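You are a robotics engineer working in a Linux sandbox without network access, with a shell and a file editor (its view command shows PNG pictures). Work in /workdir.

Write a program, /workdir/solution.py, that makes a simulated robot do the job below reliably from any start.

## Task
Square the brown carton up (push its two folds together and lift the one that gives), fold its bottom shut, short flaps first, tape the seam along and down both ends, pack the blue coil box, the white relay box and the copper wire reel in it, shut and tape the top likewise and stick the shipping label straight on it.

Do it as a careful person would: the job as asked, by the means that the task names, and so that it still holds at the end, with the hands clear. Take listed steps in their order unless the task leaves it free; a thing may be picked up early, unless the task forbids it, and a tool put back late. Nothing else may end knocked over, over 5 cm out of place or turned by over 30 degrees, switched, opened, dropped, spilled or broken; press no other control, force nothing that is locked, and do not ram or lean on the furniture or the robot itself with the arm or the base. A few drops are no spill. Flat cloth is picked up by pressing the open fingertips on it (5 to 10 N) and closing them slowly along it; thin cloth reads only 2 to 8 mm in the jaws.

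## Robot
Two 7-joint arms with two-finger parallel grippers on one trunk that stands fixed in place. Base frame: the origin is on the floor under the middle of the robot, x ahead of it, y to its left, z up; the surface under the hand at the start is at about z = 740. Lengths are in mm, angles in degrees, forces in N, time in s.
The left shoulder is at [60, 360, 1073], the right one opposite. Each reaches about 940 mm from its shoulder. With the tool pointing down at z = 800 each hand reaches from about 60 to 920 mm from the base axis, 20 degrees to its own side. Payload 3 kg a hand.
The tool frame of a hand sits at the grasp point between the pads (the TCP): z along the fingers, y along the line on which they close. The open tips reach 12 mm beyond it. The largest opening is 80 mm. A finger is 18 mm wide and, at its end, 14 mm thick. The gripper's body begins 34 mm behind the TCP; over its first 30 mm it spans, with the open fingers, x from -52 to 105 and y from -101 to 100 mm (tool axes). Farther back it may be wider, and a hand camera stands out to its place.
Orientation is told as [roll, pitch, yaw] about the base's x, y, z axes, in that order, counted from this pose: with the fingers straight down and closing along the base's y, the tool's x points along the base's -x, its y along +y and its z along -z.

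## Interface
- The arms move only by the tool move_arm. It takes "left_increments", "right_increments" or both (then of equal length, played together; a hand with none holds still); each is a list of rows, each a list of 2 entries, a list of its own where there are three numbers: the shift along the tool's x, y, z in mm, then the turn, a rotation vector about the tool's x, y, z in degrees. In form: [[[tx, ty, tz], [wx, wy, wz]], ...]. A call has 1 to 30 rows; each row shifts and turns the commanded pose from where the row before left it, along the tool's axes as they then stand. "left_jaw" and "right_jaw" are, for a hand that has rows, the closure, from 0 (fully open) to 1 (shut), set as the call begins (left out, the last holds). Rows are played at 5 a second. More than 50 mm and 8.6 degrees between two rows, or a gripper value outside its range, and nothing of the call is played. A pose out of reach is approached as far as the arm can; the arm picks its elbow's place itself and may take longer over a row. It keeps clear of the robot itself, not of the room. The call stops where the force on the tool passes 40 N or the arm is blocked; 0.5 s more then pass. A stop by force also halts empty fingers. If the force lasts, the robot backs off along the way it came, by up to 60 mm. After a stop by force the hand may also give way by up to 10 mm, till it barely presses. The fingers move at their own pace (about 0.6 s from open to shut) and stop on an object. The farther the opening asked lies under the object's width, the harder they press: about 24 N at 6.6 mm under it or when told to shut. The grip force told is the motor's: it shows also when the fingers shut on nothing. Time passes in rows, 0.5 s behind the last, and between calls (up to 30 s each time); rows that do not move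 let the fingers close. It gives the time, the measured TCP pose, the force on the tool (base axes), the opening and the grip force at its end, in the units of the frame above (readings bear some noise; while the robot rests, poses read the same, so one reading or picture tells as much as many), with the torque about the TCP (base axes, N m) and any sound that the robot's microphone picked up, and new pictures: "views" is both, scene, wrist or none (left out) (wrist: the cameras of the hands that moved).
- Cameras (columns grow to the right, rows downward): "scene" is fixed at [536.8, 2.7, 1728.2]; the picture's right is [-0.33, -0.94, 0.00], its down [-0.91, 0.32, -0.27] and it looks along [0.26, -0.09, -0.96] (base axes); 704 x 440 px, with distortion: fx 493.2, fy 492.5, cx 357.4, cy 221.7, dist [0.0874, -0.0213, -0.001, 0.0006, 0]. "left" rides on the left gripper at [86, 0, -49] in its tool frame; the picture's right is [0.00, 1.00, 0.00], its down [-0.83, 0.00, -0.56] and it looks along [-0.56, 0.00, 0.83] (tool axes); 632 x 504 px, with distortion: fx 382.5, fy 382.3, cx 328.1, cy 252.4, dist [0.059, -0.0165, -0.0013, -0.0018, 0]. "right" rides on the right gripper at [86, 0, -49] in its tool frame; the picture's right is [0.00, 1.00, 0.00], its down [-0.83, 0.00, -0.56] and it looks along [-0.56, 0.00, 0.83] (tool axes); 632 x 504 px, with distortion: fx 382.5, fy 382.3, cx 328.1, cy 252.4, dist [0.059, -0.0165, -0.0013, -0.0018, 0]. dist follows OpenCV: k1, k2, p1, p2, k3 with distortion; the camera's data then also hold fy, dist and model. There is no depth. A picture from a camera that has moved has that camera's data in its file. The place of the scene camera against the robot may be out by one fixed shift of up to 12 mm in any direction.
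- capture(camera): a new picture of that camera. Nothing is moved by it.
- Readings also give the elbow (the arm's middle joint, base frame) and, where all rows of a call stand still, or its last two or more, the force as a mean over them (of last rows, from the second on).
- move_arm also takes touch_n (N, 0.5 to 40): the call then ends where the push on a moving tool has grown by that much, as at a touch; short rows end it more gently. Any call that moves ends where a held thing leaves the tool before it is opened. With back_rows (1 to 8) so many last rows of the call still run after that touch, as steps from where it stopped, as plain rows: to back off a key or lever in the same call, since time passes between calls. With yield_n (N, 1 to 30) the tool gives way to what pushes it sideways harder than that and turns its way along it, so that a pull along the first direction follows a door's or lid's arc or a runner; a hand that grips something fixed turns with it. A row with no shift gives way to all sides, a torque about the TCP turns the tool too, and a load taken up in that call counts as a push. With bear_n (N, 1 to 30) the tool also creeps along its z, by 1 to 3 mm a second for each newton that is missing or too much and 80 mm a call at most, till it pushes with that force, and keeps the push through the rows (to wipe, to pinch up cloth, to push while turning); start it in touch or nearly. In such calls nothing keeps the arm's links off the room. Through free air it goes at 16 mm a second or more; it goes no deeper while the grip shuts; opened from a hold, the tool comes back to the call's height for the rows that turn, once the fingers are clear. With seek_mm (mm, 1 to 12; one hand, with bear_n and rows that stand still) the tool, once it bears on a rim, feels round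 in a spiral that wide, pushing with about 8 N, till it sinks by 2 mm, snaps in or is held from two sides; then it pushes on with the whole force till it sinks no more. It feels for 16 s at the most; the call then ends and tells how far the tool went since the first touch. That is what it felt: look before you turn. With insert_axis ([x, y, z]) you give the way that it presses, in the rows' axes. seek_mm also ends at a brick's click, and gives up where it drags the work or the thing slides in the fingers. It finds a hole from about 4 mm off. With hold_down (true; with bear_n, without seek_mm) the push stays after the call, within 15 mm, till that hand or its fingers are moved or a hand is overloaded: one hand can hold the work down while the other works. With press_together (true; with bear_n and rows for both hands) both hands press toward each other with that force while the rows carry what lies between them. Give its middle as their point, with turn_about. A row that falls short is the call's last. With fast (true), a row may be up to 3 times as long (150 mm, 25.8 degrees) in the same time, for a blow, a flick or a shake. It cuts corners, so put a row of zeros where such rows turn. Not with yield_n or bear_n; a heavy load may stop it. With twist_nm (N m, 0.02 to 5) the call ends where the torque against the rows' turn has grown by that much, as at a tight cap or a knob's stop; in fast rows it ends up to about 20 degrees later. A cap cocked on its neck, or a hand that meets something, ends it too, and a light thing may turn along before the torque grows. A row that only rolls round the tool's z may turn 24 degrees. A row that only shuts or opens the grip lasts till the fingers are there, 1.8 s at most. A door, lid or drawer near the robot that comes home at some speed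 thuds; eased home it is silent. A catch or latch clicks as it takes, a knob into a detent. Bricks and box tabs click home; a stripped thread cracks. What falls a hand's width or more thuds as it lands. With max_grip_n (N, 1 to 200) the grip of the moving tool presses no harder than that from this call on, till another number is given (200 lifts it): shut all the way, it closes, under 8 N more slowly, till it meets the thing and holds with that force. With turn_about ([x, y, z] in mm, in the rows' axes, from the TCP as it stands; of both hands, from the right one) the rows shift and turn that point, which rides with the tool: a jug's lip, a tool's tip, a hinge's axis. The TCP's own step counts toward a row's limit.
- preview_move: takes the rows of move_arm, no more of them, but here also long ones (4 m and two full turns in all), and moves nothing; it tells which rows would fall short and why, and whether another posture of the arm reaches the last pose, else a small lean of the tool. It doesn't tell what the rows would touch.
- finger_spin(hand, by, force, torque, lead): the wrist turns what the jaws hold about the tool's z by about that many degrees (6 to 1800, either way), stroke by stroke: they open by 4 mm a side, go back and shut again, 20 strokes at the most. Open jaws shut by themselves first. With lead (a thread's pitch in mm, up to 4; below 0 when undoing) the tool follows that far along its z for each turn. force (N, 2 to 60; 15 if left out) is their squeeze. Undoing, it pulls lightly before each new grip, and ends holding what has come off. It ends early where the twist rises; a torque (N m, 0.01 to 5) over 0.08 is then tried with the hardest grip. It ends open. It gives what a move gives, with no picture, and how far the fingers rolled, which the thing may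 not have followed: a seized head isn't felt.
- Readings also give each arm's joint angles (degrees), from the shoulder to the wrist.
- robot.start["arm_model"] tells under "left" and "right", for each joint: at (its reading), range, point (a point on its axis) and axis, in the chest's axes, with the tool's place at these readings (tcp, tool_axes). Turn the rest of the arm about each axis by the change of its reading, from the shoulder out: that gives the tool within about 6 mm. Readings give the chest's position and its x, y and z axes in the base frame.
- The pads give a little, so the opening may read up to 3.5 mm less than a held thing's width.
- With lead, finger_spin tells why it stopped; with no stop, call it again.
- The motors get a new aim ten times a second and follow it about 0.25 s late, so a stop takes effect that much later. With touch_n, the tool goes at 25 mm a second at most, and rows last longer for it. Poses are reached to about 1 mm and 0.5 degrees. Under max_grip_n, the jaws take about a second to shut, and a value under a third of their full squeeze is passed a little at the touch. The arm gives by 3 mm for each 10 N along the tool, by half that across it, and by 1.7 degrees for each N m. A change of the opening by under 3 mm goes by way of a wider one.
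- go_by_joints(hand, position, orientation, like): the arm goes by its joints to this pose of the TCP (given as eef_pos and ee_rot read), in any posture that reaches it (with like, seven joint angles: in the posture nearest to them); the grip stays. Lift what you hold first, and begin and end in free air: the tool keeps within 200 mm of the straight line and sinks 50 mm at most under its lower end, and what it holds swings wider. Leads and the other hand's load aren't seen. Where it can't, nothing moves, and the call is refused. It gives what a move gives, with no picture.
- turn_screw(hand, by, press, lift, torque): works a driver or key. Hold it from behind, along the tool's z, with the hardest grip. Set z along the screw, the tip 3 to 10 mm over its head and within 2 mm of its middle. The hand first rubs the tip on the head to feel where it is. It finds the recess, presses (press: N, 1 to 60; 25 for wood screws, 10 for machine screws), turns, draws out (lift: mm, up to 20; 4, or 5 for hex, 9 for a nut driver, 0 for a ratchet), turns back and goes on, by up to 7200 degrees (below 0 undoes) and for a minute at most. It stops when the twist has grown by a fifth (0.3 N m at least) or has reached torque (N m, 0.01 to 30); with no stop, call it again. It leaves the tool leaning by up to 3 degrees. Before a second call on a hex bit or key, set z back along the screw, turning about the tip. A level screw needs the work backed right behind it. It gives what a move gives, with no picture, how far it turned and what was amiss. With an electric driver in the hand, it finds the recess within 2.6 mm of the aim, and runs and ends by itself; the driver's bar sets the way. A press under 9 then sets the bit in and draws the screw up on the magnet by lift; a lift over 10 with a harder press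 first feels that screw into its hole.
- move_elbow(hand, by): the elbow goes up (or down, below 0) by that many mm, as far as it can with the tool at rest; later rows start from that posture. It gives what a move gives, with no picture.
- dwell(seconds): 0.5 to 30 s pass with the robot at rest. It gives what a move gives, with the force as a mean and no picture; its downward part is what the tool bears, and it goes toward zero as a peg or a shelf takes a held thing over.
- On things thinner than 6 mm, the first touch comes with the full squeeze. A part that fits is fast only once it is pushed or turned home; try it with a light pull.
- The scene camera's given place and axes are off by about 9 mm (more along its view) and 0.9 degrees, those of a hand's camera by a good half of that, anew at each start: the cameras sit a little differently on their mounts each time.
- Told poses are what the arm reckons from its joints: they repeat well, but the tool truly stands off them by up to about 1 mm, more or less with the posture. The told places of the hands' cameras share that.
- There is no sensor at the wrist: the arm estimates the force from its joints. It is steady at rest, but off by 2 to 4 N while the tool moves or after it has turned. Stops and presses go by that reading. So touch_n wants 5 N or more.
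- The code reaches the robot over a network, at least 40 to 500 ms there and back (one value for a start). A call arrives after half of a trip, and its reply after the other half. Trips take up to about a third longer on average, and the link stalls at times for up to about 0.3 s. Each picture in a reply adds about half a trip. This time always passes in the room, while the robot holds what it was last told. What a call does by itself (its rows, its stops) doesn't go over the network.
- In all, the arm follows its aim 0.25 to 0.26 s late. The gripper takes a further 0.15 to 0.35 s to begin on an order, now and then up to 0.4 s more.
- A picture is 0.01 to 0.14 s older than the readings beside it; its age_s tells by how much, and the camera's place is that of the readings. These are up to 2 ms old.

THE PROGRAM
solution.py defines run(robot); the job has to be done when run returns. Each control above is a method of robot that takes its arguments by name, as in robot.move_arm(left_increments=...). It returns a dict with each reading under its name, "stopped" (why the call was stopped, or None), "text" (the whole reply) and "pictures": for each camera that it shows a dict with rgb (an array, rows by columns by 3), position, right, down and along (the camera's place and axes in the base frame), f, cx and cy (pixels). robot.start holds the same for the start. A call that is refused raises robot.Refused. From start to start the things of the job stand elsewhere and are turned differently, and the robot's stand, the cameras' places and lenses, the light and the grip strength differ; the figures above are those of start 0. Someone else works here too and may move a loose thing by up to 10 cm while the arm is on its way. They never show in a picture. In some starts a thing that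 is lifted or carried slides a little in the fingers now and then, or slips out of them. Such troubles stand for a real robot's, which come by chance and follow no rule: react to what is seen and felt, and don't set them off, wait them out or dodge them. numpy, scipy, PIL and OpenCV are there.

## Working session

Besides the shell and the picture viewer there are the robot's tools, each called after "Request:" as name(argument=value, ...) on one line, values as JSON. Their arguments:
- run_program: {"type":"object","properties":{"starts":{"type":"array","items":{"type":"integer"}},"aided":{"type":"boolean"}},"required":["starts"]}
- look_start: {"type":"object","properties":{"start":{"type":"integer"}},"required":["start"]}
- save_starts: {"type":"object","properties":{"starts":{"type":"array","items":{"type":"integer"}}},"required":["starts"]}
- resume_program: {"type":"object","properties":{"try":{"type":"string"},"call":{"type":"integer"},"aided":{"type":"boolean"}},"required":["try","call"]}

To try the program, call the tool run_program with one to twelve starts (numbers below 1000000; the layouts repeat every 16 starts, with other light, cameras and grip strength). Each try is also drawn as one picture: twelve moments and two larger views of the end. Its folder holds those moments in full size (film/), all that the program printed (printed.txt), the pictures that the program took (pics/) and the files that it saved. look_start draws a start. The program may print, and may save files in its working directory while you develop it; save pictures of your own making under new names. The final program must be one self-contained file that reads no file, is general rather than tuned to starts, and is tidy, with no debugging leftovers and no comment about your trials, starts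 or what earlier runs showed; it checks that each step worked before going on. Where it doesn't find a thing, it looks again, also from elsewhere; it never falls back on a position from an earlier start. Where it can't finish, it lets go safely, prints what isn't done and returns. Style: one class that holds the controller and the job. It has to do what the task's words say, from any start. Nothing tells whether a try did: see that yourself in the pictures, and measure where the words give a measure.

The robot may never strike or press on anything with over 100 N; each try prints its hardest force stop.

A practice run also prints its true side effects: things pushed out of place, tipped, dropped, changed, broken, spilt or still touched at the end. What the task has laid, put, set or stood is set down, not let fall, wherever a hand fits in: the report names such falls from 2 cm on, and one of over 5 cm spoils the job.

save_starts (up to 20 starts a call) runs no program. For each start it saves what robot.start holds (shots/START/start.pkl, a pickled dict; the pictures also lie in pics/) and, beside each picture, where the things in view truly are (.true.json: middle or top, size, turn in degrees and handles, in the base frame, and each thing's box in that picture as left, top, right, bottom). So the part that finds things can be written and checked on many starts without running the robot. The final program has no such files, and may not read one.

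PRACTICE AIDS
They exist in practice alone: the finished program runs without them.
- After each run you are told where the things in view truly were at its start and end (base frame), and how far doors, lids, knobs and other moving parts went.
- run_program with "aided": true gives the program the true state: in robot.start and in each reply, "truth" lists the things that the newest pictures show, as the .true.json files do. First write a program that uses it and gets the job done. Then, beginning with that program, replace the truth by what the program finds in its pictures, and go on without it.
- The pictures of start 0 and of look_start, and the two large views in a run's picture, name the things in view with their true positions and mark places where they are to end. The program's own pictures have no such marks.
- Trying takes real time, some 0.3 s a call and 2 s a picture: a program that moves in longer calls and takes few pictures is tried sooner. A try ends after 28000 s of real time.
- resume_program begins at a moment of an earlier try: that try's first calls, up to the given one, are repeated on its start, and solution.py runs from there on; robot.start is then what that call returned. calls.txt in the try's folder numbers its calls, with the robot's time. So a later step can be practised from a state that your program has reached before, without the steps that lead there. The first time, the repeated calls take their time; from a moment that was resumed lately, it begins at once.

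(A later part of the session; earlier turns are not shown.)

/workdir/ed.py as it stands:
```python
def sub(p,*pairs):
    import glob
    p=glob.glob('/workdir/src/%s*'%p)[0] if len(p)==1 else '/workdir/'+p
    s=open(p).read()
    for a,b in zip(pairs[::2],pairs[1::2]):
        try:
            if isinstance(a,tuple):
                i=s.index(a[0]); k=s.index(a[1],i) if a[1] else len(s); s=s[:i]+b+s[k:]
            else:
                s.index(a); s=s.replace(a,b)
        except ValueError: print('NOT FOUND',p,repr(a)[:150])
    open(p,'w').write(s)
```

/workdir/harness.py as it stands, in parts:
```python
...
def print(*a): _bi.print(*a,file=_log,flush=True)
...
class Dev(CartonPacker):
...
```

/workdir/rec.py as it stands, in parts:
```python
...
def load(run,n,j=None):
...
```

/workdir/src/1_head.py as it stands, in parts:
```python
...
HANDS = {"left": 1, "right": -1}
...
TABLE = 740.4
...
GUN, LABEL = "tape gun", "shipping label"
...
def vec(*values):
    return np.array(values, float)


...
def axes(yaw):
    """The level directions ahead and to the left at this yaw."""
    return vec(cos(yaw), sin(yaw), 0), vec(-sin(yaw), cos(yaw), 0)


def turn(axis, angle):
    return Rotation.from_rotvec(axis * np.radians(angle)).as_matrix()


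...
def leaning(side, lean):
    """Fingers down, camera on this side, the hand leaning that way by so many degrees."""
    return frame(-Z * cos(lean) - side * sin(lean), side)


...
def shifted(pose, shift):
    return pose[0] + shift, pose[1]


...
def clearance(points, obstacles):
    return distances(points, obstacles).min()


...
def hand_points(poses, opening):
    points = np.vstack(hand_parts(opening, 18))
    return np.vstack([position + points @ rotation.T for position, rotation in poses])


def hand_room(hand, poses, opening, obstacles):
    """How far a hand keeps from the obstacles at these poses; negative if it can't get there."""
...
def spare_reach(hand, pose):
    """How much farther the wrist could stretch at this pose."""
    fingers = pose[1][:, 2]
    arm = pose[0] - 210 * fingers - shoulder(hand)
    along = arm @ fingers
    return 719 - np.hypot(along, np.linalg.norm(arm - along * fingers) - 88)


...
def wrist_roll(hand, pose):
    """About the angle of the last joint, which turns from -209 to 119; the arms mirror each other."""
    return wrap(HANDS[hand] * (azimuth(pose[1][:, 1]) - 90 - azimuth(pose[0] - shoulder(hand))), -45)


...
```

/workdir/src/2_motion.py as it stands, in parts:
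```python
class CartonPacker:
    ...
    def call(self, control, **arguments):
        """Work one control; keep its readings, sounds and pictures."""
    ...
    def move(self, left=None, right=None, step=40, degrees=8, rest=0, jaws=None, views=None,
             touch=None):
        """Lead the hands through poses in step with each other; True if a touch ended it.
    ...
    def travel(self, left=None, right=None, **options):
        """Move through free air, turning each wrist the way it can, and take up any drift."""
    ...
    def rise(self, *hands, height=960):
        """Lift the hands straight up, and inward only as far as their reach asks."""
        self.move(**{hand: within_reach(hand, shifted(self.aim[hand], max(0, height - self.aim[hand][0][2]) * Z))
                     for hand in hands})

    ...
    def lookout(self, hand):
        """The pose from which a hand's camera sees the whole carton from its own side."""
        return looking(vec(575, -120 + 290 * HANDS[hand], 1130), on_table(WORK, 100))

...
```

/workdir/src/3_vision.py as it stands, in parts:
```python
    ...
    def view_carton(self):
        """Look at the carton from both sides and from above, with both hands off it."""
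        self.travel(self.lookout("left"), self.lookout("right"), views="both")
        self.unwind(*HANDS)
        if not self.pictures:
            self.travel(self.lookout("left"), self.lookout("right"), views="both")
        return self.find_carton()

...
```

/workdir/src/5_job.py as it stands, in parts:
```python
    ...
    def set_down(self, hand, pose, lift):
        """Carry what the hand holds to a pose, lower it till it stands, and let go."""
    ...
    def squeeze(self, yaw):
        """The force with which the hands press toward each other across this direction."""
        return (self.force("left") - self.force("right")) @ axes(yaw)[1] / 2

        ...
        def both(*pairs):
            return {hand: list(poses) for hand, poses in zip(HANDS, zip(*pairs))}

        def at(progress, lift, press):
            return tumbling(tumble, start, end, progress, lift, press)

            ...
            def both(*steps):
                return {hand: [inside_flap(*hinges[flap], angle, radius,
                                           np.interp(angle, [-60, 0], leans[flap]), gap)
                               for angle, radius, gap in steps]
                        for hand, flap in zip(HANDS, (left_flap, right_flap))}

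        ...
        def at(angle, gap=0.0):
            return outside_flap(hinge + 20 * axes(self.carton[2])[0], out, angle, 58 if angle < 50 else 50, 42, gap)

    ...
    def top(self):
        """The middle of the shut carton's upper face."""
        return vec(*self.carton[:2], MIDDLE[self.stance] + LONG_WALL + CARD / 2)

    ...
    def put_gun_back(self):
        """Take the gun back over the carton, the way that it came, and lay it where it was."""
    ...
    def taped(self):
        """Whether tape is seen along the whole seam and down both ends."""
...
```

```bash
cd /workdir && cat > /tmp/e.py <<'E'
from ed import sub
sub('1',('def hand_room(','def shoulder'),'''def hand_room(hand, poses, opening, obstacles):
    """How far a hand keeps from the obstacles and the end of its reach; negative if it can't get there."""
    spare = min(spare_reach(hand, pose) for pose in poses) + 5
    if spare < 0 or not all(-202 < wrist_roll(hand, pose) < 111 for pose in poses):
        return -1.0
    points = hand_points(poses, opening)
    points = points[points[:, 2] < max(top for _, top in obstacles) + 25]
    return min(spare, clearance(points, obstacles), points[:, 2].min() - TABLE + 5)


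''')
sub('2','''            trouble = reply["stopped"] or next((key for key in reply if "out of reach" in key), None)
''','''            trouble = reply["stopped"]
            if max(np.linalg.norm(self.pose(hand)[0] - track[:first + 31][-1][0])
                   for hand, track in tracks.items()) > 6:
                trouble = trouble or next((key for key in reply if "out of reach" in key), None)
''')
sub('5','''            stance = None
''','''            turned = False
''','''        self.travel(**both(at(0, 110, -40), at(0, 0, -18)), jaws={"left": 44, "right": 44})
''','''        self.travel(**both(at(0, 110, -40), at(0, 0, -18)), jaws={"left": 44, "right": 44})
        turned = True
''' ) if 0 else None
sub('5',('        self.travel(**both(at(0, 110, -40)','        apart = '),'''        self.travel(**both(at(0, 110, -40), at(0, 0, -18)), jaws={"left": 44, "right": 44})
        trouble = None
        try:
            self.move(**both(at(0, 0, -6)), step=8)
            self.move(**both(at(0, 0, 5)), step=3, rest=2)
            if self.squeeze(start[2]) < 4:
                raise RuntimeError("the carton isn't between the hands")
            self.move(**both(*(at(k, 11, 5) for k in np.linspace(0, 1, 10))), step=15, degrees=5)
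            self.move(**both(at(1, -1, 5)), step=4, rest=1)
        except RuntimeError as error:
            trouble = error
''','''        if self.stance != stance:
            raise RuntimeError("the carton hasn't turned")''','''        if trouble or self.stance != stance:
            raise RuntimeError(trouble or "the carton hasn't turned")''',
('    def put_gun_back(self):','    def fetch_gun'),'''    def put_gun_back(self):
        """Level the gun beside the carton and lay it where it was."""
        place, pose = self.gun_home
        position, rotation = self.aim["right"]
        if rotation[2, 2] > -0.5:
            s, w = axes(self.carton[2])
            self.move(right=[(position + 40 * Z, turn(Z, 6) @ rotation),
                             (self.top() - 20 * s - 230 * w + 110 * Z, leaning(-s, 0))], step=40, degrees=7)
        self.set_down("right", pose, 100)
        self.places[GUN], self.gun_home = place, None

''',
'''        self.move(left=[shifted(pin, 50 * Z + 30 * w), self.lookout("left")])
''','',
'''        self.put_gun_back()
        if not self.taped():''','''        self.put_gun_back()
        self.rise(*HANDS, height=1000)
        if not self.taped():''')
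E
./py /tmp/e.py; cat > exp4.py <<'E'

def run(robot):
    j=Dev(robot); vars(j).update(_pk.load(open('/workdir/runs/%s/rec/%03d.pkl'%REC,'rb'))['state']); j.aim={h:j.pose(h) for h in HANDS}
    try: body(j)
    except Exception: print(_tb.format_exc())
    for c in('scene',*HANDS): j.call('capture',camera=c)
def J(j): print('   J',*[vec(*j.readings[h+'_joint angles']).round() for h in HANDS])
E
cat exp4.py > /tmp/x.py; cat >> /tmp/x.py <<'E'
REC=('060_start22',238)
def body(j):
    m=j.move
    def mv(*a,**k):
        try: return m(*a,**k)
        finally: J(j)
    j.move=mv; J(j); j.put_gun_back(); j.rise(*HANDS,height=1000); j.view_carton()
E
ls runs/060_start22/rec | tail -22 | tr '\n' ' '; ./show.py 060_start22 -a 234-240 | cut -c1-120
```

```text
217.pkl 222.pkl 227.pkl 230.pkl 232.pkl 238.pkl 260.pkl 261.pkl 262.pkl 267.pkl 268.pkl 276.pkl 278.pkl 279.pkl 281.pkl 286.pkl 287.pkl 291.pkl 293.pkl 303.pkl 305.pkl 306.pkl --- 060_start22
234 682.3 take_gun>pick r[753 -612 770] e0.6 F[0 2 1] w60.2
235 684.4 pick>grip r[754 -612 769] e0.7 F[-1 2 1] w22.1
236 686.2 take_gun>rise r[753 -612 969] e0.9 F[0 0 -4] w22.1 T0.07 el1259
238 693.6 seal>take_gun r[833 -222 1045] e1.9 F[1 2 -2] w21.8 T0.16 el1274 PIC
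238 !inhand tape gun [-35.1 16.5 1.1] [58.7 -0.5 0.1]
238 !fit [2.2 -1.8 -0.1 0.5 -0.2] 0.80
238 !fit [-9.4 -1.7 0.3 0.8 -0.2] 0.39
238 !fit [-18.3 -1.1 -1.1 -0.3 -0.6] 0.34
240 696.2 seal>roll_tape r[815 -209 981] e1.5 F[-1 1 -2] w21.8 T0.10 el1259
```

```bash
cd /workdir; ls; wc -l src/*; cat build.sh; cat /tmp/x.py
```

```text
__pycache__
arms.py
build.sh
ctest.py
dev.py
dry.py
ed.py
exp1.py
exp2.py
exp3.py
exp4.py
expbase.py
gtest.py
guns.json
harness.py
kin.py
last.sh
layouts.py
lg
m.sh
mont.py
mtest.py
ov
pall.sh
pdraw.py
pics
ptest.py
py
rec.py
rtest.py
runs
shots
show.py
solution.py
src
start0
t.py
tails.py
tools_sheet.py
ttest.py
vis.py
vtest.py
  408 src/1_head.py
  147 src/2_motion.py
  440 src/3_vision.py
  205 src/4_plan.py
  631 src/5_job.py
    4 src/9_tail.py
 1835 total
#!/bin/bash
# build.sh final | [EXP=file] build.sh LAST [RUN FIRST]
cd /workdir; cat src/*.py > solution.py
if [ "$1" != final ]; then echo "LAST=${1:-99}; RESUME='$2'; FIRST=${3:-0}; ONCE=${ONCE:-0}" >> solution.py; cat harness.py >> solution.py; [ -n "$EXP" ] && cat $EXP >> solution.py; fi
python3 -m py_compile solution.py; [ -n "$2" ] && grep "^== $3 " runs/$2/log.txt; true

def run(robot):
    j=Dev(robot); vars(j).update(_pk.load(open('/workdir/runs/%s/rec/%03d.pkl'%REC,'rb'))['state']); j.aim={h:j.pose(h) for h in HANDS}
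    try: body(j)
    except Exception: print(_tb.format_exc())
    for c in('scene',*HANDS): j.call('capture',camera=c)
def J(j): print('   J',*[vec(*j.readings[h+'_joint angles']).round() for h in HANDS])
REC=('060_start22',238)
def body(j):
    m=j.move
    def mv(*a,**k):
        try: return m(*a,**k)
        finally: J(j)
    j.move=mv; J(j); j.put_gun_back(); j.rise(*HANDS,height=1000); j.view_carton()
```

```bash
cd /workdir; cat src/5_job.py
```

```text
    # ------------------------------------------------------------ handling loose things

    def look_again(self, name, hand, tolerance=15):
        """Update a thing's place from the hand's newest picture; it must still be about there."""
        before = self.places[name]
        sight = self.spot(name, [self.pictures[hand]], before, 40)
        if sight is None:
            self.rise(hand, height=1000)
            self.find(name)
            raise RuntimeError(f"the {name} isn't where it was")
        self.places[name] = sight.place
        if (np.linalg.norm(sight.place[:2] - before[:2]) > tolerance
                or abs(wrap(sight.place[2] - before[2], 0, THINGS[name].period)) > 10):
            raise RuntimeError(f"the {name} has moved")

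    def pick(self, name, hand, pose_at, opening, width):
        """Go to a thing, looking at it on the way, and grip it; `pose_at(place)` is the grasp."""
        pose = pose_at(self.places[name])
        hover = shifted(pose, -HOVER * pose[1][:, 2])
        self.travel(**{hand: [shifted(hover, 70 * Z), hover]}, jaws={hand: opening}, views="wrist")
        self.look_again(name, hand)
        pose = pose_at(self.places[name])
        self.move(**{hand: shifted(pose, -45 * pose[1][:, 2])}, step=25, views="wrist" if name in GOODS else None)
        if name in GOODS:
            self.look_again(name, hand, 6)
            pose = pose_at(self.places[name])
        if self.move(**{hand: pose}, step=10, touch=12):
            raise RuntimeError(f"the fingers met something above the {name}")
        if abs(self.grip(hand, 0) - width + 1) > 5:
            self.grip(hand, opening)
            raise RuntimeError(f"the {name} isn't well in the jaws")
        self.held[hand] = SimpleNamespace(name=name, pose=pose, opening=opening, width=width)

    def set_down(self, hand, pose, lift):
        """Carry what the hand holds to a pose, lower it till it stands, and let go."""
        held = self.held[hand]
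        above = shifted(pose, lift * Z)
        self.rise(hand, height=above[0][2])
        self.travel(**{hand: [above, shifted(pose, 25 * Z)]}, step=30, degrees=7)
        self.move(**{hand: pose}, step=6, touch=8)
        self.grip(hand, held.opening)
        del self.held[hand]
        self.move(**{hand: shifted(self.aim[hand], -HOVER * pose[1][:, 2])}, views="wrist")

    def shift(self, name, spot, grasp, setting):
        """Move a loose thing to another place on the table."""
        hand, thing = grasp.hand, THINGS[name]
        other = "left" if hand == "right" else "right"
        if abs(self.aim[other][0][1]) < 500:
            self.park(other)
        self.pick(name, hand, lambda place: self.grasp_pose(name, place, grasp), grasp.opening, thing.size[1])
        start, end = self.aim[hand], self.grasp_pose(name, spot, setting)
        way = np.vstack([disc(120, 0) * k + start[0] + (end[0] - start[0]) * share
                         for k in (0.3, 0.65, 1) for share in np.linspace(0, 1, 12)])
        obstacles = self.obstacles(name) + [self.carton_solid()]
        lift = next((lift for lift in (45, 60, 100) if clearance(way + (lift - 30) * Z, obstacles) > 8), 200)
        self.set_down(hand, end, lift)
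        self.places[name] = spot
        self.look_again(name, hand)
        self.rise(hand)

    def drag(self, hand, start, end, opening, press):
        """Press the fingertips on a thing, by so many mm, and slide it along the table."""
        self.travel(**{hand: [shifted(start, 130 * Z - 30 * start[1][:, 2]), shifted(start, 25 * Z)]},
                    jaws={hand: opening})
        self.move(**{hand: shifted(start, -press * Z)}, step=8, rest=1)
        self.move(**{hand: shifted(end, -press * Z)}, step=12, degrees=3, rest=1)
        self.move(**{hand: [shifted(end, 30 * Z), shifted(end, 130 * Z - 30 * end[1][:, 2])]})

    def nudge_good(self, name, spot, way):
        """Slide a good that can't be gripped where it stands."""
        hand = way[0]
        self.park("left" if hand == "right" else "right")
        pose = self.nudging(name, self.places[name], *way)
        self.travel(**{hand: shifted(pose, 60 * Z - HOVER * pose[1][:, 2])}, jaws={hand: 80}, views="wrist")
        self.look_again(name, hand)
        self.drag(hand, *(self.nudging(name, place, *way) for place in (self.places[name], spot)), 4, 4)
        self.places[name] = spot
        self.rise(hand)
        self.find(name)

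    def arrange(self, goods, keep_free):
        """Move goods about until these are out of the way and stand fit for packing."""
        for _ in range(4):
            for action, name, spot, *way in self.plan_moves(goods, keep_free):
                action(name, spot, *way)
                if np.linalg.norm(self.places[name][:2] - spot[:2]) > 8:
                    break
            else:
                return
        raise RuntimeError("the goods are still in the way")

    def let_go(self):
        """Put back what the hands still hold, but for the sticky label, and take them up and away."""
        for hand in HANDS:
            held = self.held.get(hand)
            try:
                if held and self.opening(hand) < held.width / 2:
                    del self.held[hand]
                elif held and held.name == GUN:
                    self.put_gun_back()
                elif held and held.name in GOODS:
                    self.set_down(hand, held.pose, 180)
                if hand not in self.held and self.opening(hand) < 10:
                    self.grip(hand, 40)
                self.rise(hand, height=max(1000, self.aim[hand][0][2] + 20))
            except RuntimeError as trouble:
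                print(f"Taking the {hand} hand away: {trouble}")
        self.unwind(*(hand for hand in HANDS if hand not in self.held and self.aim[hand][0][2] > 990))

    # ------------------------------------------------------------ erecting the carton

    def make_room(self):
        """Choose where to open the carton, and move the goods that are in the way."""
        self.site = self.choose_site()
        keep_free = np.vstack([self.opening_room(self.site)[0], self.working_room()])
        self.arrange(GOODS, keep_free[keep_free[:, 2] < TABLE + 65])

    def drag_carton(self, start, end, height):
        """Slide the carton along the table under the right hand's open fingertips."""
        self.drag("right", *(at_tip(on_table(place, height), leaning(-axes(place[2])[0], 0))
                             for place in (start, end)), 80, 7)

    def square_up(self):
        """Open the flat carton and fold it beyond square, so that it springs back to square."""
        for _ in range(8):
            state = self.carton_now()
            off_site = abs(state[:3] - self.site) / (12, 12, 4)
            if state[3] > 70 or self.stance != "lying":
                return
            if state[3] > 15:
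                self.overfold(state[:3], state[3])
            elif off_site.max() > 1:
                middles = [place - vec(*axes(place[2])[1][:2], 0) * SHORT for place in (state[:3], self.site)]
                self.drag_carton(*middles, 11.6)
                self.carton[:3] = self.site
            else:
                self.pop_open(state[:3])
        raise RuntimeError("the carton doesn't stay square")

    def squeeze(self, yaw):
        """The force with which the hands press toward each other across this direction."""
        return (self.force("left") - self.force("right")) @ axes(yaw)[1] / 2

    def pop_open(self, site):
        """Push the two folds together and lift the right one, which gives."""
        def left(press):
            return at_left_fold(site, 1, -press, 1.6)

        self.travel([at_left_fold(site, 0, 12, 120), at_left_fold(site, 0, 12, 25)],
                    [at_right_fold(site, 0, -12, 125), at_right_fold(site, 0, -12, 30)],
                    jaws={"left": 56, "right": 56})
        self.move(at_left_fold(site, 1, 8, 4), at_right_fold(site, 0, -8, 10), step=10)
        self.move([left(-4), left(11)], [at_right_fold(site, 0, press, 7.5) for press in (-4, 11)],
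                  step=3, rest=2)
        self.move(right=at_right_fold(site, 0, 11, 31), step=6, rest=2)
        self.move(left(4), [at_right_fold(site, 20, 6), at_right_fold(site, 27, 4), at_right_fold(site, 33, 4)],
                  step=6, rest=3)
        if self.squeeze(site[2]) > 16:
            self.move(left(2), [at_right_fold(site, 20, 0), at_right_fold(site, 0, 5, 10)], step=10)
            self.move(at_left_fold(site, 1, 12, 4), at_right_fold(site, 0, -12, 10), step=8)
            self.rise(*HANDS, height=900)
            return
        self.move(right=[at_right_fold(site, angle, 4) for angle in (39, 45)], step=10, rest=1)
        self.move(left=at_left_fold(site, 22, -2, 8.2), step=10)
        self.move(right=[at_right_fold(site, angle, 2) for angle in (50, 55, 60)], step=10, rest=4)
        self.move(right=[at_right_fold(site, 45, -1), at_right_fold(site, 30, -6),
                         at_right_fold(site, 22, -20)], step=12)
        self.move([at_left_fold(site, 22, 15, 14), at_left_fold(site, 10, 30, 180)],
                  [at_right_fold(site, 22, -22, 10), at_right_fold(site, 22, -22, 130)])
        self.carton[3] = 21

    def overfold(self, site, angle):
        """Lead the risen fold over to the other side, as far as the creases go, and back."""
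        beside = astride_fold(site, angle, -10, -10)
        self.travel([at_left_fold(site, 12, 20, 130), at_left_fold(site, 12, 14, 25)],
                    [shifted(beside, 80 * Z), shifted(beside, 25 * Z)], jaws={"left": 56, "right": 50})
        self.move(at_left_fold(site, 12, 10, 7), astride_fold(site, angle, -3, -8), step=12)
        self.move(at_left_fold(site, 12, 1.5, 5.2), astride_fold(site, angle, 2, 2), step=4)
        self.move(at_left_fold(site, 24, 2.5, 8.8),
                  [astride_fold(site, a, 3, 2) for a in np.linspace(angle, 70, 8)[1:]], step=10)
        upright = range(74, 99, 6)
        self.move([at_left_fold(site, 24, max(3, 27 - 74 * cos(a) / sin(a)), 8.8) for a in upright],
                  [astride_fold(site, a, 8, 1) for a in upright], step=6, rest=1)
        self.move(left=[at_left_fold(site, 24, 45, 20), at_left_fold(site, 24, 85, 150),
                        at_left_fold(site, 0, 220, 250)])
        self.move(right=[astride_fold(site, a, 7) for a in np.linspace(102, 133, 8)], step=10, rest=10)
        self.move(right=[astride_fold(site, a, 0) for a in range(125, 74, -10)], step=15, rest=1)
        self.move(right=shifted(self.aim["right"], 100 * Z - 30 * axes(site[2])[1]))
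        self.carton[3] = 78

    def tumble(self, tumble, start, end, stance, state):
        """Squeeze the carton between both hands, turn it, and see that it is as meant."""
        def both(*pairs):
            return {hand: list(poses) for hand, poses in zip(HANDS, zip(*pairs))}

        def at(progress, lift, press):
            return tumbling(tumble, start, end, progress, lift, press)

        self.travel(**both(at(0, 110, -40), at(0, 0, -18)), jaws={"left": 44, "right": 44})
        trouble = None
        try:
            self.move(**both(at(0, 0, -6)), step=8)
            self.move(**both(at(0, 0, 5)), step=3, rest=2)
            if self.squeeze(start[2]) < 4:
                raise RuntimeError("the carton isn't between the hands")
            self.move(**both(*(at(k, 11, 5) for k in np.linspace(0, 1, 10))), step=15, degrees=5)
            self.move(**both(at(1, -1, 5)), step=4, rest=1)
        except RuntimeError as error:
            trouble = error
        apart = {hand: side * axes(end[2])[1] for hand, side in HANDS.items()}
        self.move(**{hand: shifted(self.aim[hand], 23 * apart[hand]) for hand in HANDS}, step=10)
        self.move(**{hand: shifted(self.aim[hand], 27 * apart[hand] + 130 * Z) for hand in HANDS})
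        self.before_turn = self.stance, self.carton
        self.stance, self.carton = stance, state
        self.view_carton()
        if trouble or self.stance != stance:
            raise RuntimeError(trouble or "the carton hasn't turned")

    def stand_up(self):
        """Stand the squared carton on its top flaps."""
        self.square_up()
        if self.stance == "lying":
            state, end = self.carton, standing_place(self.site)
            start = state[:3] - vec(*axes(state[2])[1][:2], 0) * 112 * cos(state[3]) / sin(state[3])
            self.tumble(STAND_UP, start, end, "bottom up", vec(*end[:2], -90, 88, 0, 0, 0, 0))

    def turn_over(self):
        """Turn the carton end over end, in two quarter turns, onto its taped bottom."""
        turns = {"bottom up": (ONTO_END, TURNING, TURNING - 15 * X, "on end"),
                 "on end": (ONTO_BOTTOM, TURNING - 15 * X, TURNING + 20 * X, "upright")}
        self.carton_now()
        while self.stance in turns:
            tumble, start, end, stance = turns[self.stance]
            if (abs(self.carton[:3] - start) > (15, 15, 6)).any():
                self.tumble(SWIVEL, self.carton[:3], start, self.stance, vec(*start, *self.carton[3:]))
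            self.tumble(tumble, self.carton[:3], end, stance, vec(*end, 90, 0, 0, 0, 0))

    # ------------------------------------------------------------ flaps

    def hinges(self):
        """The middle of each upper flap's hinge, with the direction outward from it."""
        s, w = axes(self.carton[2])
        middle = vec(*self.carton[:2], MIDDLE[self.stance])
        return {FAR: (middle + s * LONG + Z * SHORT_WALL, s), NEAR: (middle - s * LONG + Z * SHORT_WALL, -s),
                LEFT: (middle + w * SHORT + Z * LONG_WALL, w), RIGHT: (middle - w * SHORT + Z * LONG_WALL, -w)}

    def align(self):
        """Lead the standing carton by its right flap to the working place."""
        for _ in range(3):
            start = self.carton_now().copy()
            if (abs(start[:3] - WORK) < (18, 18, 6)).all():
                return
            angle = np.clip(start[RIGHT], -60, 30)

            def pose(progress, radius=58):
                place = start[:3] + (WORK - start[:3]) * progress
                s, w = axes(place[2])
                along = Z * cos(angle) + w * sin(angle)
                hinge = vec(*place[:2], MIDDLE[self.stance] + LONG_WALL + 1) - w * (SHORT + CARD / 2)
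                return hinge + radius * along, frame(-along, -s)

            self.travel(right=[shifted(pose(0, 110), 40 * Z), pose(0, 110), pose(0)], jaws={"right": 56})
            if self.grip("right", 0) < 0.5:
                raise RuntimeError("the flap isn't in the jaws")
            self.move(right=[pose(k) for k in np.linspace(0.2, 1, 5)], step=15, degrees=5)
            self.grip("right", 40)
            self.move(right=[pose(1, 110), shifted(pose(1, 110), 40 * Z)])
            self.carton[:3] = WORK
        raise RuntimeError("the carton doesn't stay at the working place")

    def splay(self, left_flap, right_flap):
        """Bend two opposite flaps outward till they stay out of the way."""
        leans = {LEFT: (5, 20), RIGHT: (5, 20), NEAR: (5, 20), FAR: (0, 8)}
< truncated lines 275-336 >
...NEAR, FAR, RIGHT]] = 90

    def astride_seam(self, angle, gap=0.0, up=0.0):
        """The left hand at the left flap's near end; once that is shut, on both long flaps."""
        hinge, w = self.hinges()[LEFT]
        s = axes(self.carton[2])[0]
        if angle < 0:
            point = hinge + w * (CARD * cos(angle) - FLAP * sin(angle) - 2) + Z * (FLAP * cos(angle) - 18)
        else:
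            point = hinge + w * (CARD * cos(angle) - 58 * sin(angle)) + Z * (58 * cos(angle) + CARD * sin(angle))
        return at_tip(point + w * (gap - 22) - s * 85 + Z * up, leaning(-s, 45), x=9)

    def shut(self):
        """Fold the short flaps, then the long ones, and leave the left hand holding them down."""
        if self.carton_now()[4:].min() > 25:
            self.fold_right_flap()
        else:
            self.open_out()
            self.fold_short_flaps()
            s, w = axes(self.carton[2])
            hold = at_tip(self.hinges()[LEFT][0] - 35 * w, frame(0.1 * s - 0.05 * w - Z, w))
            self.move(left=[shifted(hold, 85 * Z), shifted(hold, 50 * Z)], jaws={"left": 80})
            self.move(left=shifted(hold, -20 * Z), step=12)
            self.fold_right_flap()
            self.move(left=[shifted(hold, 15 * Z), shifted(hold, 70 * Z + 20 * w),
                            shifted(hold, 100 * Z + 60 * w - 60 * s)], views="both")
            if self.find_carton()[RIGHT] < 60:
                raise RuntimeError("the right flap isn't under the fingers")
        first = min(self.carton[LEFT], 80)
        self.travel(left=[self.astride_seam(first, 18, 70), self.astride_seam(first, 18, max(first / 4, 0))],
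                    jaws={"left": 44})
        self.move(left=[*(self.astride_seam(angle) for angle in (*np.arange(first, 88, 11), 92, 98)),
                        self.astride_seam(98, 0, -5)], step=12, rest=2)
        self.move(right=[shifted(self.aim["right"], 50 * Z - 30 * axes(self.carton[2])[1]),
                         self.lookout("right")], views="both")
        self.carton[LEFT] = 90
        if self.find_carton()[4:].min() < 60:
            raise RuntimeError("the flaps aren't shut")

    # ------------------------------------------------------------ taping

    def top(self):
        """The middle of the shut carton's upper face."""
        return vec(*self.carton[:2], MIDDLE[self.stance] + LONG_WALL + CARD / 2)

    def beyond_far_end(self):
        """Two poses that lead the gun, nose down, from the right to above the carton's far end."""
        above = [rolling(self.top(), self.carton[2], 138, 20, 90, pitch, 0) for pitch in (80, 88)]
        return [shifted(above[0], -150 * axes(self.carton[2])[1]), above[1]]

    def take_gun(self):
        def grasp(place):
            return on_table(place, 28.6), leaning(-axes(place[2])[0], 0)

        self.travel(right=(vec(560, -500, 1050), TOOL_DOWN))
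        self.unwind("right")
        self.pick(GUN, "right", grasp, 60, 22.5)
        self.gun_home = self.places[GUN], self.aim["right"]
        self.rise("right", height=970)
        self.move(right=self.beyond_far_end(), step=30, degrees=6, views="wrist")

    def put_gun_back(self):
        """Level the gun beside the carton and lay it where it was."""
        place, pose = self.gun_home
        position, rotation = self.aim["right"]
        if rotation[2, 2] > -0.5:
            s, w = axes(self.carton[2])
            self.move(right=[(position + 40 * Z, turn(Z, 6) @ rotation),
                             (self.top() - 20 * s - 230 * w + 110 * Z, leaning(-s, 0))], step=40, degrees=7)
        self.set_down("right", pose, 100)
        self.places[GUN], self.gun_home = place, None

    def fetch_gun(self):
        """Lay the gun back in its place after it has slipped out of the jaws."""
        home, self.gun_home = self.gun_home[0], None
        self.find(GUN)
        obstacles = self.obstacles(GUN) + [self.carton_solid()]
        grasp = next((grasp for grasp in self.moving_grasps(GUN, self.places[GUN], obstacles, ["right"])
                      if self.grasp_room(GUN, home, grasp, obstacles) > 4), None)
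        if grasp is None:
            raise RuntimeError("the gun can't be gripped where it lies")
        self.gun_home = home, self.grasp_pose(GUN, home, grasp)
        self.shift(GUN, home, grasp, grasp)
        self.gun_home = None

    def roll_tape(self):
        """Run the gun up the far end, along the seam and down the near end, and cut the tape."""
        top, yaw, far, near = self.top(), self.carton[2], LONG + CARD, -LONG - CARD
        s, w = axes(yaw)
        offset, droop = self.gun_seat()

        def at(*point):
            position, rotation = rolling(top, yaw, *point)
            return position - rotation @ droop.T @ offset, rotation @ droop.T

        def roll(*points, sound="rip"):
            self.move(right=[at(*point) for point in points], step=8, degrees=4, rest=4)
            return sound in self.heard

        def lay_tail(along, slope, pitch, first, *heights):
            """Roll over an end wall, pressing harder at each height till tape is heard to come off."""
            press = next((press for press in range(6, 31, 3) if roll((along, first, slope, pitch, press))), 0)
            for height in heights if press else ():
                any(roll((along, height, slope, pitch, press + more)) for more in (3, 6, 9))
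            return press

        self.call("move_elbow", hand="right", by=150)
        self.move(right=[at(138, 0, 90, 88, 0), at(126, -46, 90, 85, 0)], step=20)
        if not lay_tail(far, 90, 85, -46, -30, -11):
            raise RuntimeError("the tape doesn't take on the far end")
        roll(*((far, 0, slope, 76 + slope / 10, 9) for slope in (90, 70, 45, 20, 0)), (105, 0, 0, 75, 11))
        height = next((height for height in range(0, -9, -2) if roll((82, height, 0, 73, 11))), -4) - 1.5
        if not roll((60, height, 0, 70, 11), (0, height, 0, 65, 10)):
            raise RuntimeError("the tape doesn't run off the roll")
        pin = outside_flap(top - CARD * Z + SHORT * w - 20 * s, w, 90, 22, 32)
        self.move(left=[shifted(self.aim["left"], 37 * Z - 10 * s),
                        shifted(self.aim["left"], 52 * Z + 110 * w - 20 * s), shifted(pin, 40 * Z)],
                  jaws={"left": 40})
        self.move(left=shifted(pin, -8 * Z), step=10)
        roll((-50, height, 0, 55, 10), (-108, height, 0, 46, 10))
        self.move(right=[at(near - 8, 8, 0, 40, 0), at(near - 20, 10, -90, 28, 0),
                         at(near - 10, -11, -90, 15, 0)], step=14, degrees=6)
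        lay_tail(near, -90, 15, -11, -31, -47)
        roll((near, -45, -90, 20, 2), (near, -45, -90, 40, 2))
        for pitch in (45, 49, 53):
            if roll((near, -45, -90, pitch, 8), sound="snap"):
                break
        self.move(right=[at(-135, -45, -90, pitch, 0), at(-170, -40, -90, pitch, 0),
                         shifted(at(-168, 60, -90, 50, 0), -50 * w)], step=20)

    def taped(self):
        """Whether tape is seen along the whole seam and down both ends."""
        if self.carton_now()[4:].min() < 60:
            return False
        top, (s, w), end = self.top(), axes(self.carton[2]), LONG + CARD
        if self.tape_cover(top - 102 * s, s, 204, Z) < 0.9:
            return False
        self.travel(looking(top - 250 * s + 40 * w + 90 * Z, top - end * s - 20 * Z),
                    within_reach("right", looking(top + 220 * s - 90 * w + 90 * Z, top + end * s - 20 * Z)),
                    views="wrist")
        tails = [self.tape_cover(top + side * end * s - 10 * Z, -Z, 28, side * s) for side in (1, -1)]
        self.rise(*HANDS, height=1050)
        return min(tails) > 0.8

    def seal(self):
        """Shut the flaps on top and tape them, unless that is seen to be done."""
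        if self.gun_home:
            self.fetch_gun()
        if self.taped():
            return
        self.shut()
        self.take_gun()
        self.roll_tape()
        self.put_gun_back()
        self.rise(*HANDS, height=1000)
        if not self.taped():
            raise RuntimeError("the tape doesn't cover the seam and both ends")

    # ------------------------------------------------------------ packing and labelling

    def pack(self, name):
        """Set one good on the carton's floor, with the hand turned so that it fits in."""
        thing = THINGS[name]
        self.open_out()
        contents = self.contents()
        fallen_in = contents > self.filled.setdefault(name, contents) + 400
        self.park("right")
        if name not in self.places:
            try:
                self.find(name)
            except RuntimeError:
                if fallen_in:
                    return
                raise
        self.arrange([name], placed(disc(90, 0), self.carton))
        grasp = self.packing_grasps(name, self.places[name])[0]
        self.pick(name, "left", lambda place: self.grasp_pose(name, place, grasp), grasp.opening, thing.size[1])
        del self.places[name]
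        lean, shift, _, (along, across, height), roll = thing.pack
        s, w = axes(self.carton[2])
        pose = at_tip(on_table(self.carton, height) + s * along + w * across, turn(w, -roll) @ leaning(-w, lean))
        above = shifted(pose, (190 - height) * Z)
        self.rise("left", height=above[0][2])
        self.travel(left=[above, shifted(pose, 30 * Z)], step=35)
        self.move(left=pose, step=6, touch=14)
        self.grip("left", thing.size[1] + (22 if roll else 10))
        del self.held["left"]
        self.move(left=[shifted(pose, 20 * Z - 0.3 * roll * s), shifted(above, -roll * s)], step=20, views="both")
        lid = 0.7 * plate(*thing.size[:2], 0) + (thing.size[2] + 5) * Z
        middle = on_table(self.carton) + s * along + w * (across - shift)
        score, _ = self.search(lambda place: [("not card", [placed(lid, place)])], "any", middle[:2], 18,
                               [self.carton[2] + 90], [self.pictures["left"]], 3.0)
        if score < 0.5:
            raise RuntimeError(f"the {name} isn't seen in the carton")

    def pinching(self, place, back=0.0, up=0.0):
        """The left jaws above and below the label's free end."""
        ahead, left = axes(place[2])
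        return at_tip(on_table(place, 74.6 + up) - ahead * (36 + back), frame(ahead - Z, left))

    def take_label(self):
        """Pinch the label's free end and peel it off upward."""
        def room(shift):
            poses = [self.pinching(self.places[LABEL], back, up) for back, up in ((0, 0), (45, 0), (45, 60))]
            return clearance(hand_points(poses, 44), [self.carton_solid(self.carton + np.pad(shift, (0, 6)))])

        state = self.carton_now()
        w = axes(state[2])[1][:2]
        shift = next((-k * w for k in range(0, 100, 15) if room(-k * w) > 12), -100 * w)
        if shift.any():
            self.drag_carton(state[:3], state[:3] + vec(*shift, 0), self.top()[2] - TABLE)
            self.carton[:2] += shift
            self.view_carton()
        place = self.places[LABEL]
        ahead = axes(place[2])[0]
        self.travel(left=looking(on_table(place, 260) - 190 * ahead, on_table(place, 75)), views="wrist")
        self.look_again(LABEL, "left")
        place = self.places[LABEL]
        self.travel(left=[self.pinching(place, 45, 80), self.pinching(place, 45)], jaws={"left": 44})
        self.move(left=self.pinching(place), step=12)
        self.grip("left", 0)
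        self.held["left"] = SimpleNamespace(name=LABEL, width=0)
        self.move(left=self.pinching(place, 0, 130), step=10, views="both")

    def stick_label(self):
        """Lay the label on the left flap, free end first, pin it, let go and dab it down."""
        if "left" not in self.held:
            if self.labelled():
                return
            self.take_label()
        s, w = axes(self.carton[2])
        line = self.top() + 38 * w

        def laying(angle, up, back=0.0):
            return at_tip(line + s * (45 - 82 * cos(angle) - back) + Z * (82 * sin(angle) + up), frame(s - Z, w))

        def dabbing(along, up):
            return at_tip(line + s * along + Z * up, leaning(s, 20), x=9)

        self.travel(left=[laying(53, 50), laying(53, 8)], step=30)
        self.move(left=[laying(53, -2), laying(45, -2), laying(35, -2), laying(25, -2), laying(15, -1),
                        laying(9, 0)], step=8, views="both")
        self.travel(right=[dabbing(85, 110), within_reach("right", dabbing(85, 20))], jaws={"right": 16})
        self.move(right=[dabbing(34, 12), dabbing(34, -4)], step=8, rest=1)
        self.move(left=laying(9, 6), jaws={"left": 14}, rest=4)
        del self.held["left"]
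        self.move(left=[laying(9, 6, 15), laying(9, 6, 40)], step=6)
        self.move(left=shifted(laying(9, 90, 60), 130 * w))
        for along in (5, -20, -45):
            self.move(right=[dabbing(along + 25, 15), dabbing(along, 15), dabbing(along, -4)], step=10, rest=1)
        self.move(right=[dabbing(-45, 30), dabbing(-45, 110)])
        if not self.labelled():
            raise RuntimeError("the label isn't seen straight on the top")

    def labelled(self):
        """Whether the whole label is seen on the carton's top, in line with the seam."""
        state = self.carton_now()
        pictures = list(self.pictures.values())

        def model(place):
            return [placed(plate(100, 64, self.top()[2] - TABLE), place)]

        score, place = self.search(lambda place: [("light", model(place))], "any", state[:2], 60,
                                   state[2] + np.arange(-20, 21, 5), pictures, 3.0)
        place, share, _ = self.refine(model, "not card", place, vec(10, 10, 6), pictures, (10, 5, 2))
        return score > 0.5 and share > 0.5 and abs(place[2] - state[2]) < 8

    # ------------------------------------------------------------ the job

    def steps(self):
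        return [("find the things", self.survey),
                ("make room", self.make_room),
                ("square the carton up", self.square_up),
                ("stand it up", self.stand_up),
                ("shut and tape the bottom", self.seal),
                ("turn it over", self.turn_over),
                *((f"pack the {name}", lambda name=name: self.pack(name)) for name in GOODS),
                ("shut and tape the top", self.seal),
                ("stick the label on", self.stick_label)]

    def attempt(self, title, step):
        for _ in range(8):
            try:
                step()
                return True
            except RuntimeError as trouble:
                print(f"Trying to {title}: {trouble}")
                self.let_go()
        return False

    def run(self):
        steps = self.steps()
        while steps and self.attempt(*steps[0]):
            steps.pop(0)
        self.attempt("take the hands away", lambda: self.park(*HANDS))
        print("Not done: " + "; ".join(title for title, _ in steps) if steps else "The job is done.")
```

```bash
cd /workdir; sed -n 272,340p src/5_job.py; cat src/2_motion.py
```

```text
    def splay(self, left_flap, right_flap):
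        """Bend two opposite flaps outward till they stay out of the way."""
        leans = {LEFT: (5, 20), RIGHT: (5, 20), NEAR: (5, 20), FAR: (0, 8)}
        for _ in range(3):
            state = self.carton_now()
            if max(state[left_flap], state[right_flap]) < -45:
                return
            hinges = self.hinges()
            start = min(40, max(0, state[left_flap], state[right_flap]))

            def both(*steps):
                return {hand: [inside_flap(*hinges[flap], angle, radius,
                                           np.interp(angle, [-60, 0], leans[flap]), gap)
                               for angle, radius, gap in steps]
                        for hand, flap in zip(HANDS, (left_flap, right_flap))}

            self.travel(**both((0, 135, 12 + start), (start, 58, 12)), jaws={"left": 56, "right": 56})
            self.move(**both(*((angle, 58, 0) for angle in np.linspace(start, -105, 12))), step=15, rest=2)
            retreat = both((-70, 65, 5), (-40, 75, 10), (-25, 140, 10), (-40, 150, 30))
            self.travel(**{hand: [within_reach(hand, pose) for pose in path] for hand, path in retreat.items()},
                        step=20)
            self.carton[[left_flap, right_flap]] = -60
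        raise RuntimeError("the flaps don't stay spread")

    def open_out(self):
        self.align()
        self.splay(LEFT, RIGHT)
        if self.stance == "upright":
            self.splay(NEAR, FAR)

    def fold_short_flaps(self):
        """Fold both short flaps well in at once; they spring back only part of the way."""
        hinges, first = self.hinges(), np.minimum(self.carton[[NEAR, FAR]], 60)

        def both(angles, gap=0.0, up=0.0):
            near, far = angles
            lean = np.interp(far, [-60, 0, 80], [-8, 0, 18])
            radii = np.interp(angles, [20, 80], [58, 40])
            return (shifted(outside_flap(*hinges[NEAR], near, radii[0], 28, gap * 1.8), up * Z),
                    shifted(outside_flap(*hinges[FAR], far, radii[1], lean, gap), up * Z))

        def paths(*pairs):
            return [list(poses) for poses in zip(*pairs)]

        self.travel(*paths(both(first, 12, 110), both(first, 12)), jaws={"left": 56, "right": 56})
        steps = np.linspace(first, (130, 130), int((130 - first.min()) / 10) + 1)
        self.move(*paths(*(both(angles, -2 * (angles.min() < 0)) for angles in steps)), step=12, rest=5)
        self.move(*paths(both((100, 100)), both((70, 70), 8), both((70, 70), 20, 70)), step=15)
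        self.carton[[NEAR, FAR]] = 65
        self.travel(right=self.lookout("right"), views="both")
        if self.find_carton()[[NEAR, FAR]].min() < 35:
            raise RuntimeError("a short flap hasn't stayed folded")

    def fold_right_flap(self):
        """Fold the right long flap down and keep the right hand on it."""
        hinge, out = self.hinges()[RIGHT]
        first = min(self.carton[RIGHT], 80)

        def at(angle, gap=0.0):
            return outside_flap(hinge + 20 * axes(self.carton[2])[0], out, angle, 58 if angle < 50 else 50, 42, gap)

        self.travel(right=[shifted(at(first, 24), 70 * Z), at(first, 24)], jaws={"right": 40})
        self.move(right=[at(angle, -2 * (angle < 50)) for angle in (*np.arange(first, 88, 11), 92, 96)],
                  step=12, rest=2)
        self.carton[[NEAR, FAR, RIGHT]] = 90

    def astride_seam(self, angle, gap=0.0, up=0.0):
        """The left hand at the left flap's near end; once that is shut, on both long flaps."""
        hinge, w = self.hinges()[LEFT]
class CartonPacker:
    """The controller of both arms, the vision and the job.

    A step that goes wrong raises RuntimeError; it is then tried again from what is seen.
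    """

    def __init__(self, robot):
        self.robot = robot
        self.readings = robot.start
        self.aim = {hand: self.pose(hand) for hand in HANDS}
        self.heard = ""
        self.pictures = {}
        self.grey = {}
        self.mounts = {camera: np.zeros(6) for camera in ("scene", *HANDS)}
        self.places = {}
        self.clutter = []
        self.table = None
        self.carton = None
        self.stance = "lying"
        self.before_turn = None
        self.site = None
        self.held = {}
        self.filled = {}
        self.gun_home = None

    # ------------------------------------------------------------ motion

    def pose(self, hand):
        angles = Rotation.from_euler("xyz", self.readings[hand + "_ee_rot"], degrees=True)
        return vec(*self.readings[hand + "_eef_pos"]), angles.as_matrix() @ TOOL_DOWN

    def force(self, hand):
        return vec(*self.readings.get(hand + "_mean force", self.readings[hand + "_wrist_force"]))

    def opening(self, hand):
        return self.readings[hand + "_gripper_width"]

    def call(self, control, **arguments):
        """Work one control; keep its readings, sounds and pictures."""
        try:
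            reply = getattr(self.robot, control)(**arguments)
        except self.robot.Refused as refusal:
            raise RuntimeError(f"{control} was refused: {refusal}") from refusal
        if control != "capture":
            self.readings = reply
            self.pictures = {}
        self.heard += str(reply.get("heard") or "")
        for camera, shot in (reply.get("pictures") or {}).items():
            self.pictures[camera] = self.develop(camera, shot)
        return reply

    def move(self, left=None, right=None, step=40, degrees=8, rest=0, jaws=None, views=None,
             touch=None):
        """Lead the hands through poses in step with each other; True if a touch ended it.

        Slow work in contact that a brief knock has stopped is taken up once more, more slowly.
        """
        tracks = tracks_along({hand: [self.aim[hand], *([path] if isinstance(path, tuple) else path)]
                               for hand, path in zip(HANDS, (left, right)) if path is not None},
                              step, degrees, rest)
        options = {hand + "_jaw": 1 - opening / 80 for hand, opening in (jaws or {}).items()}
        if touch:
            options["touch_n"] = touch
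        self.heard = ""
        total = max(map(len, tracks.values())) - 1
        for first in range(0, total, 30):
            if views and first + 30 >= total:
                options["views"] = views
            for hand, track in tracks.items():
                options[hand + "_increments"] = increments(track[first:first + 31])
            reply = self.call("move_arm", **options)
            trouble = reply["stopped"]
            if max(np.linalg.norm(self.pose(hand)[0] - track[:first + 31][-1][0])
                   for hand, track in tracks.items()) > 6:
                trouble = trouble or next((key for key in reply if "out of reach" in key), None)
            if not trouble:
                continue
            self.aim.update({hand: self.pose(hand) for hand in tracks})
            if touch and "as was asked" in trouble:
                return True
            if "left the tool" in trouble:
                self.held = {hand: held for hand, held in self.held.items() if self.opening(hand) > 10}
            if "passed its limit" not in trouble or not 2.5 < step <= 15:
                raise RuntimeError(trouble)
            gaps = sum(np.linalg.norm([pose[0] - self.aim[hand][0] for pose in track], axis=1)
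                       for hand, track in tracks.items())
            row = first + gaps[first:first + 30].argmin()
            return self.move(**{hand: track[row:] for hand, track in tracks.items()},
                             step=2.5, degrees=degrees, rest=rest, views=views, touch=touch)
        self.aim.update({hand: track[-1] for hand, track in tracks.items()})
        return False

    def travel(self, left=None, right=None, **options):
        """Move through free air, turning each wrist the way it can, and take up any drift."""
        paths = {}
        for hand, path in (("left", left), ("right", right)):
            if path is None:
                continue
            paths[hand] = [path] if isinstance(path, tuple) else list(path)
            paths[hand][:-1] = [within_reach(hand, pose) for pose in paths[hand][:-1]]
            start, end = self.aim[hand], paths[hand][0]
            rolls = wrist_roll(hand, start), wrist_roll(hand, end)
            if abs(rolls[1] - rolls[0]) > 120:
                middle = (start[0] + end[0]) / 2
                heading = azimuth(middle - shoulder(hand)) + HANDS[hand] * np.mean(rolls)
                paths[hand].insert(0, (middle, leaning(-axes(heading)[0], 0)))
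        self.move(**paths, rest=1, **options)
        for hand in paths:
            if hand not in self.held and np.linalg.norm(self.pose(hand)[0] - self.aim[hand][0]) > 2.5:
                self.aim[hand] = self.pose(hand)

    def grip(self, hand, opening):
        """Set the jaws, wait for them, and return the opening that they reach."""
        self.move(**{hand: self.aim[hand]}, rest=4, jaws={hand: opening})
        return self.opening(hand)

    def rise(self, *hands, height=960):
        """Lift the hands straight up, and inward only as far as their reach asks."""
        self.move(**{hand: within_reach(hand, shifted(self.aim[hand], max(0, height - self.aim[hand][0][2]) * Z))
                     for hand in hands})

    def park(self, *hands):
        """Take the hands out of the scene camera's view of the table."""
        self.travel(**{hand: (vec(370, 540 * HANDS[hand], 1030), TOOL_DOWN) for hand in hands},
                    views="scene")

    def lookout(self, hand):
        """The pose from which a hand's camera sees the whole carton from its own side."""
        return looking(vec(575, -120 + 290 * HANDS[hand], 1130), on_table(WORK, 100))

    def unwind(self, *hands):
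        """Bring arms whose joints have drifted back to a plain posture; only in free air."""
        for hand in hands:
            joints = self.readings[hand + "_joint angles"]
            if abs(joints[2]) < 25 and abs(joints[4]) < 60 and joints[5] > 15:
                continue
            position, rotation = self.aim[hand]
            angles = Rotation.from_matrix(rotation @ TOOL_DOWN).as_euler("xyz", degrees=True)
            like = [-HANDS[hand] * azimuth(position - shoulder(hand)), 10, 0, 110, 0, 60,
                    wrist_roll(hand, self.aim[hand])]
            try:
                self.call("go_by_joints", hand=hand, position=position.tolist(),
                          orientation=angles.tolist(), like=[float(angle) for angle in like])
            except RuntimeError as trouble:
                print(f"The {hand} arm keeps its posture: {trouble}")
            self.aim[hand] = self.pose(hand)
```

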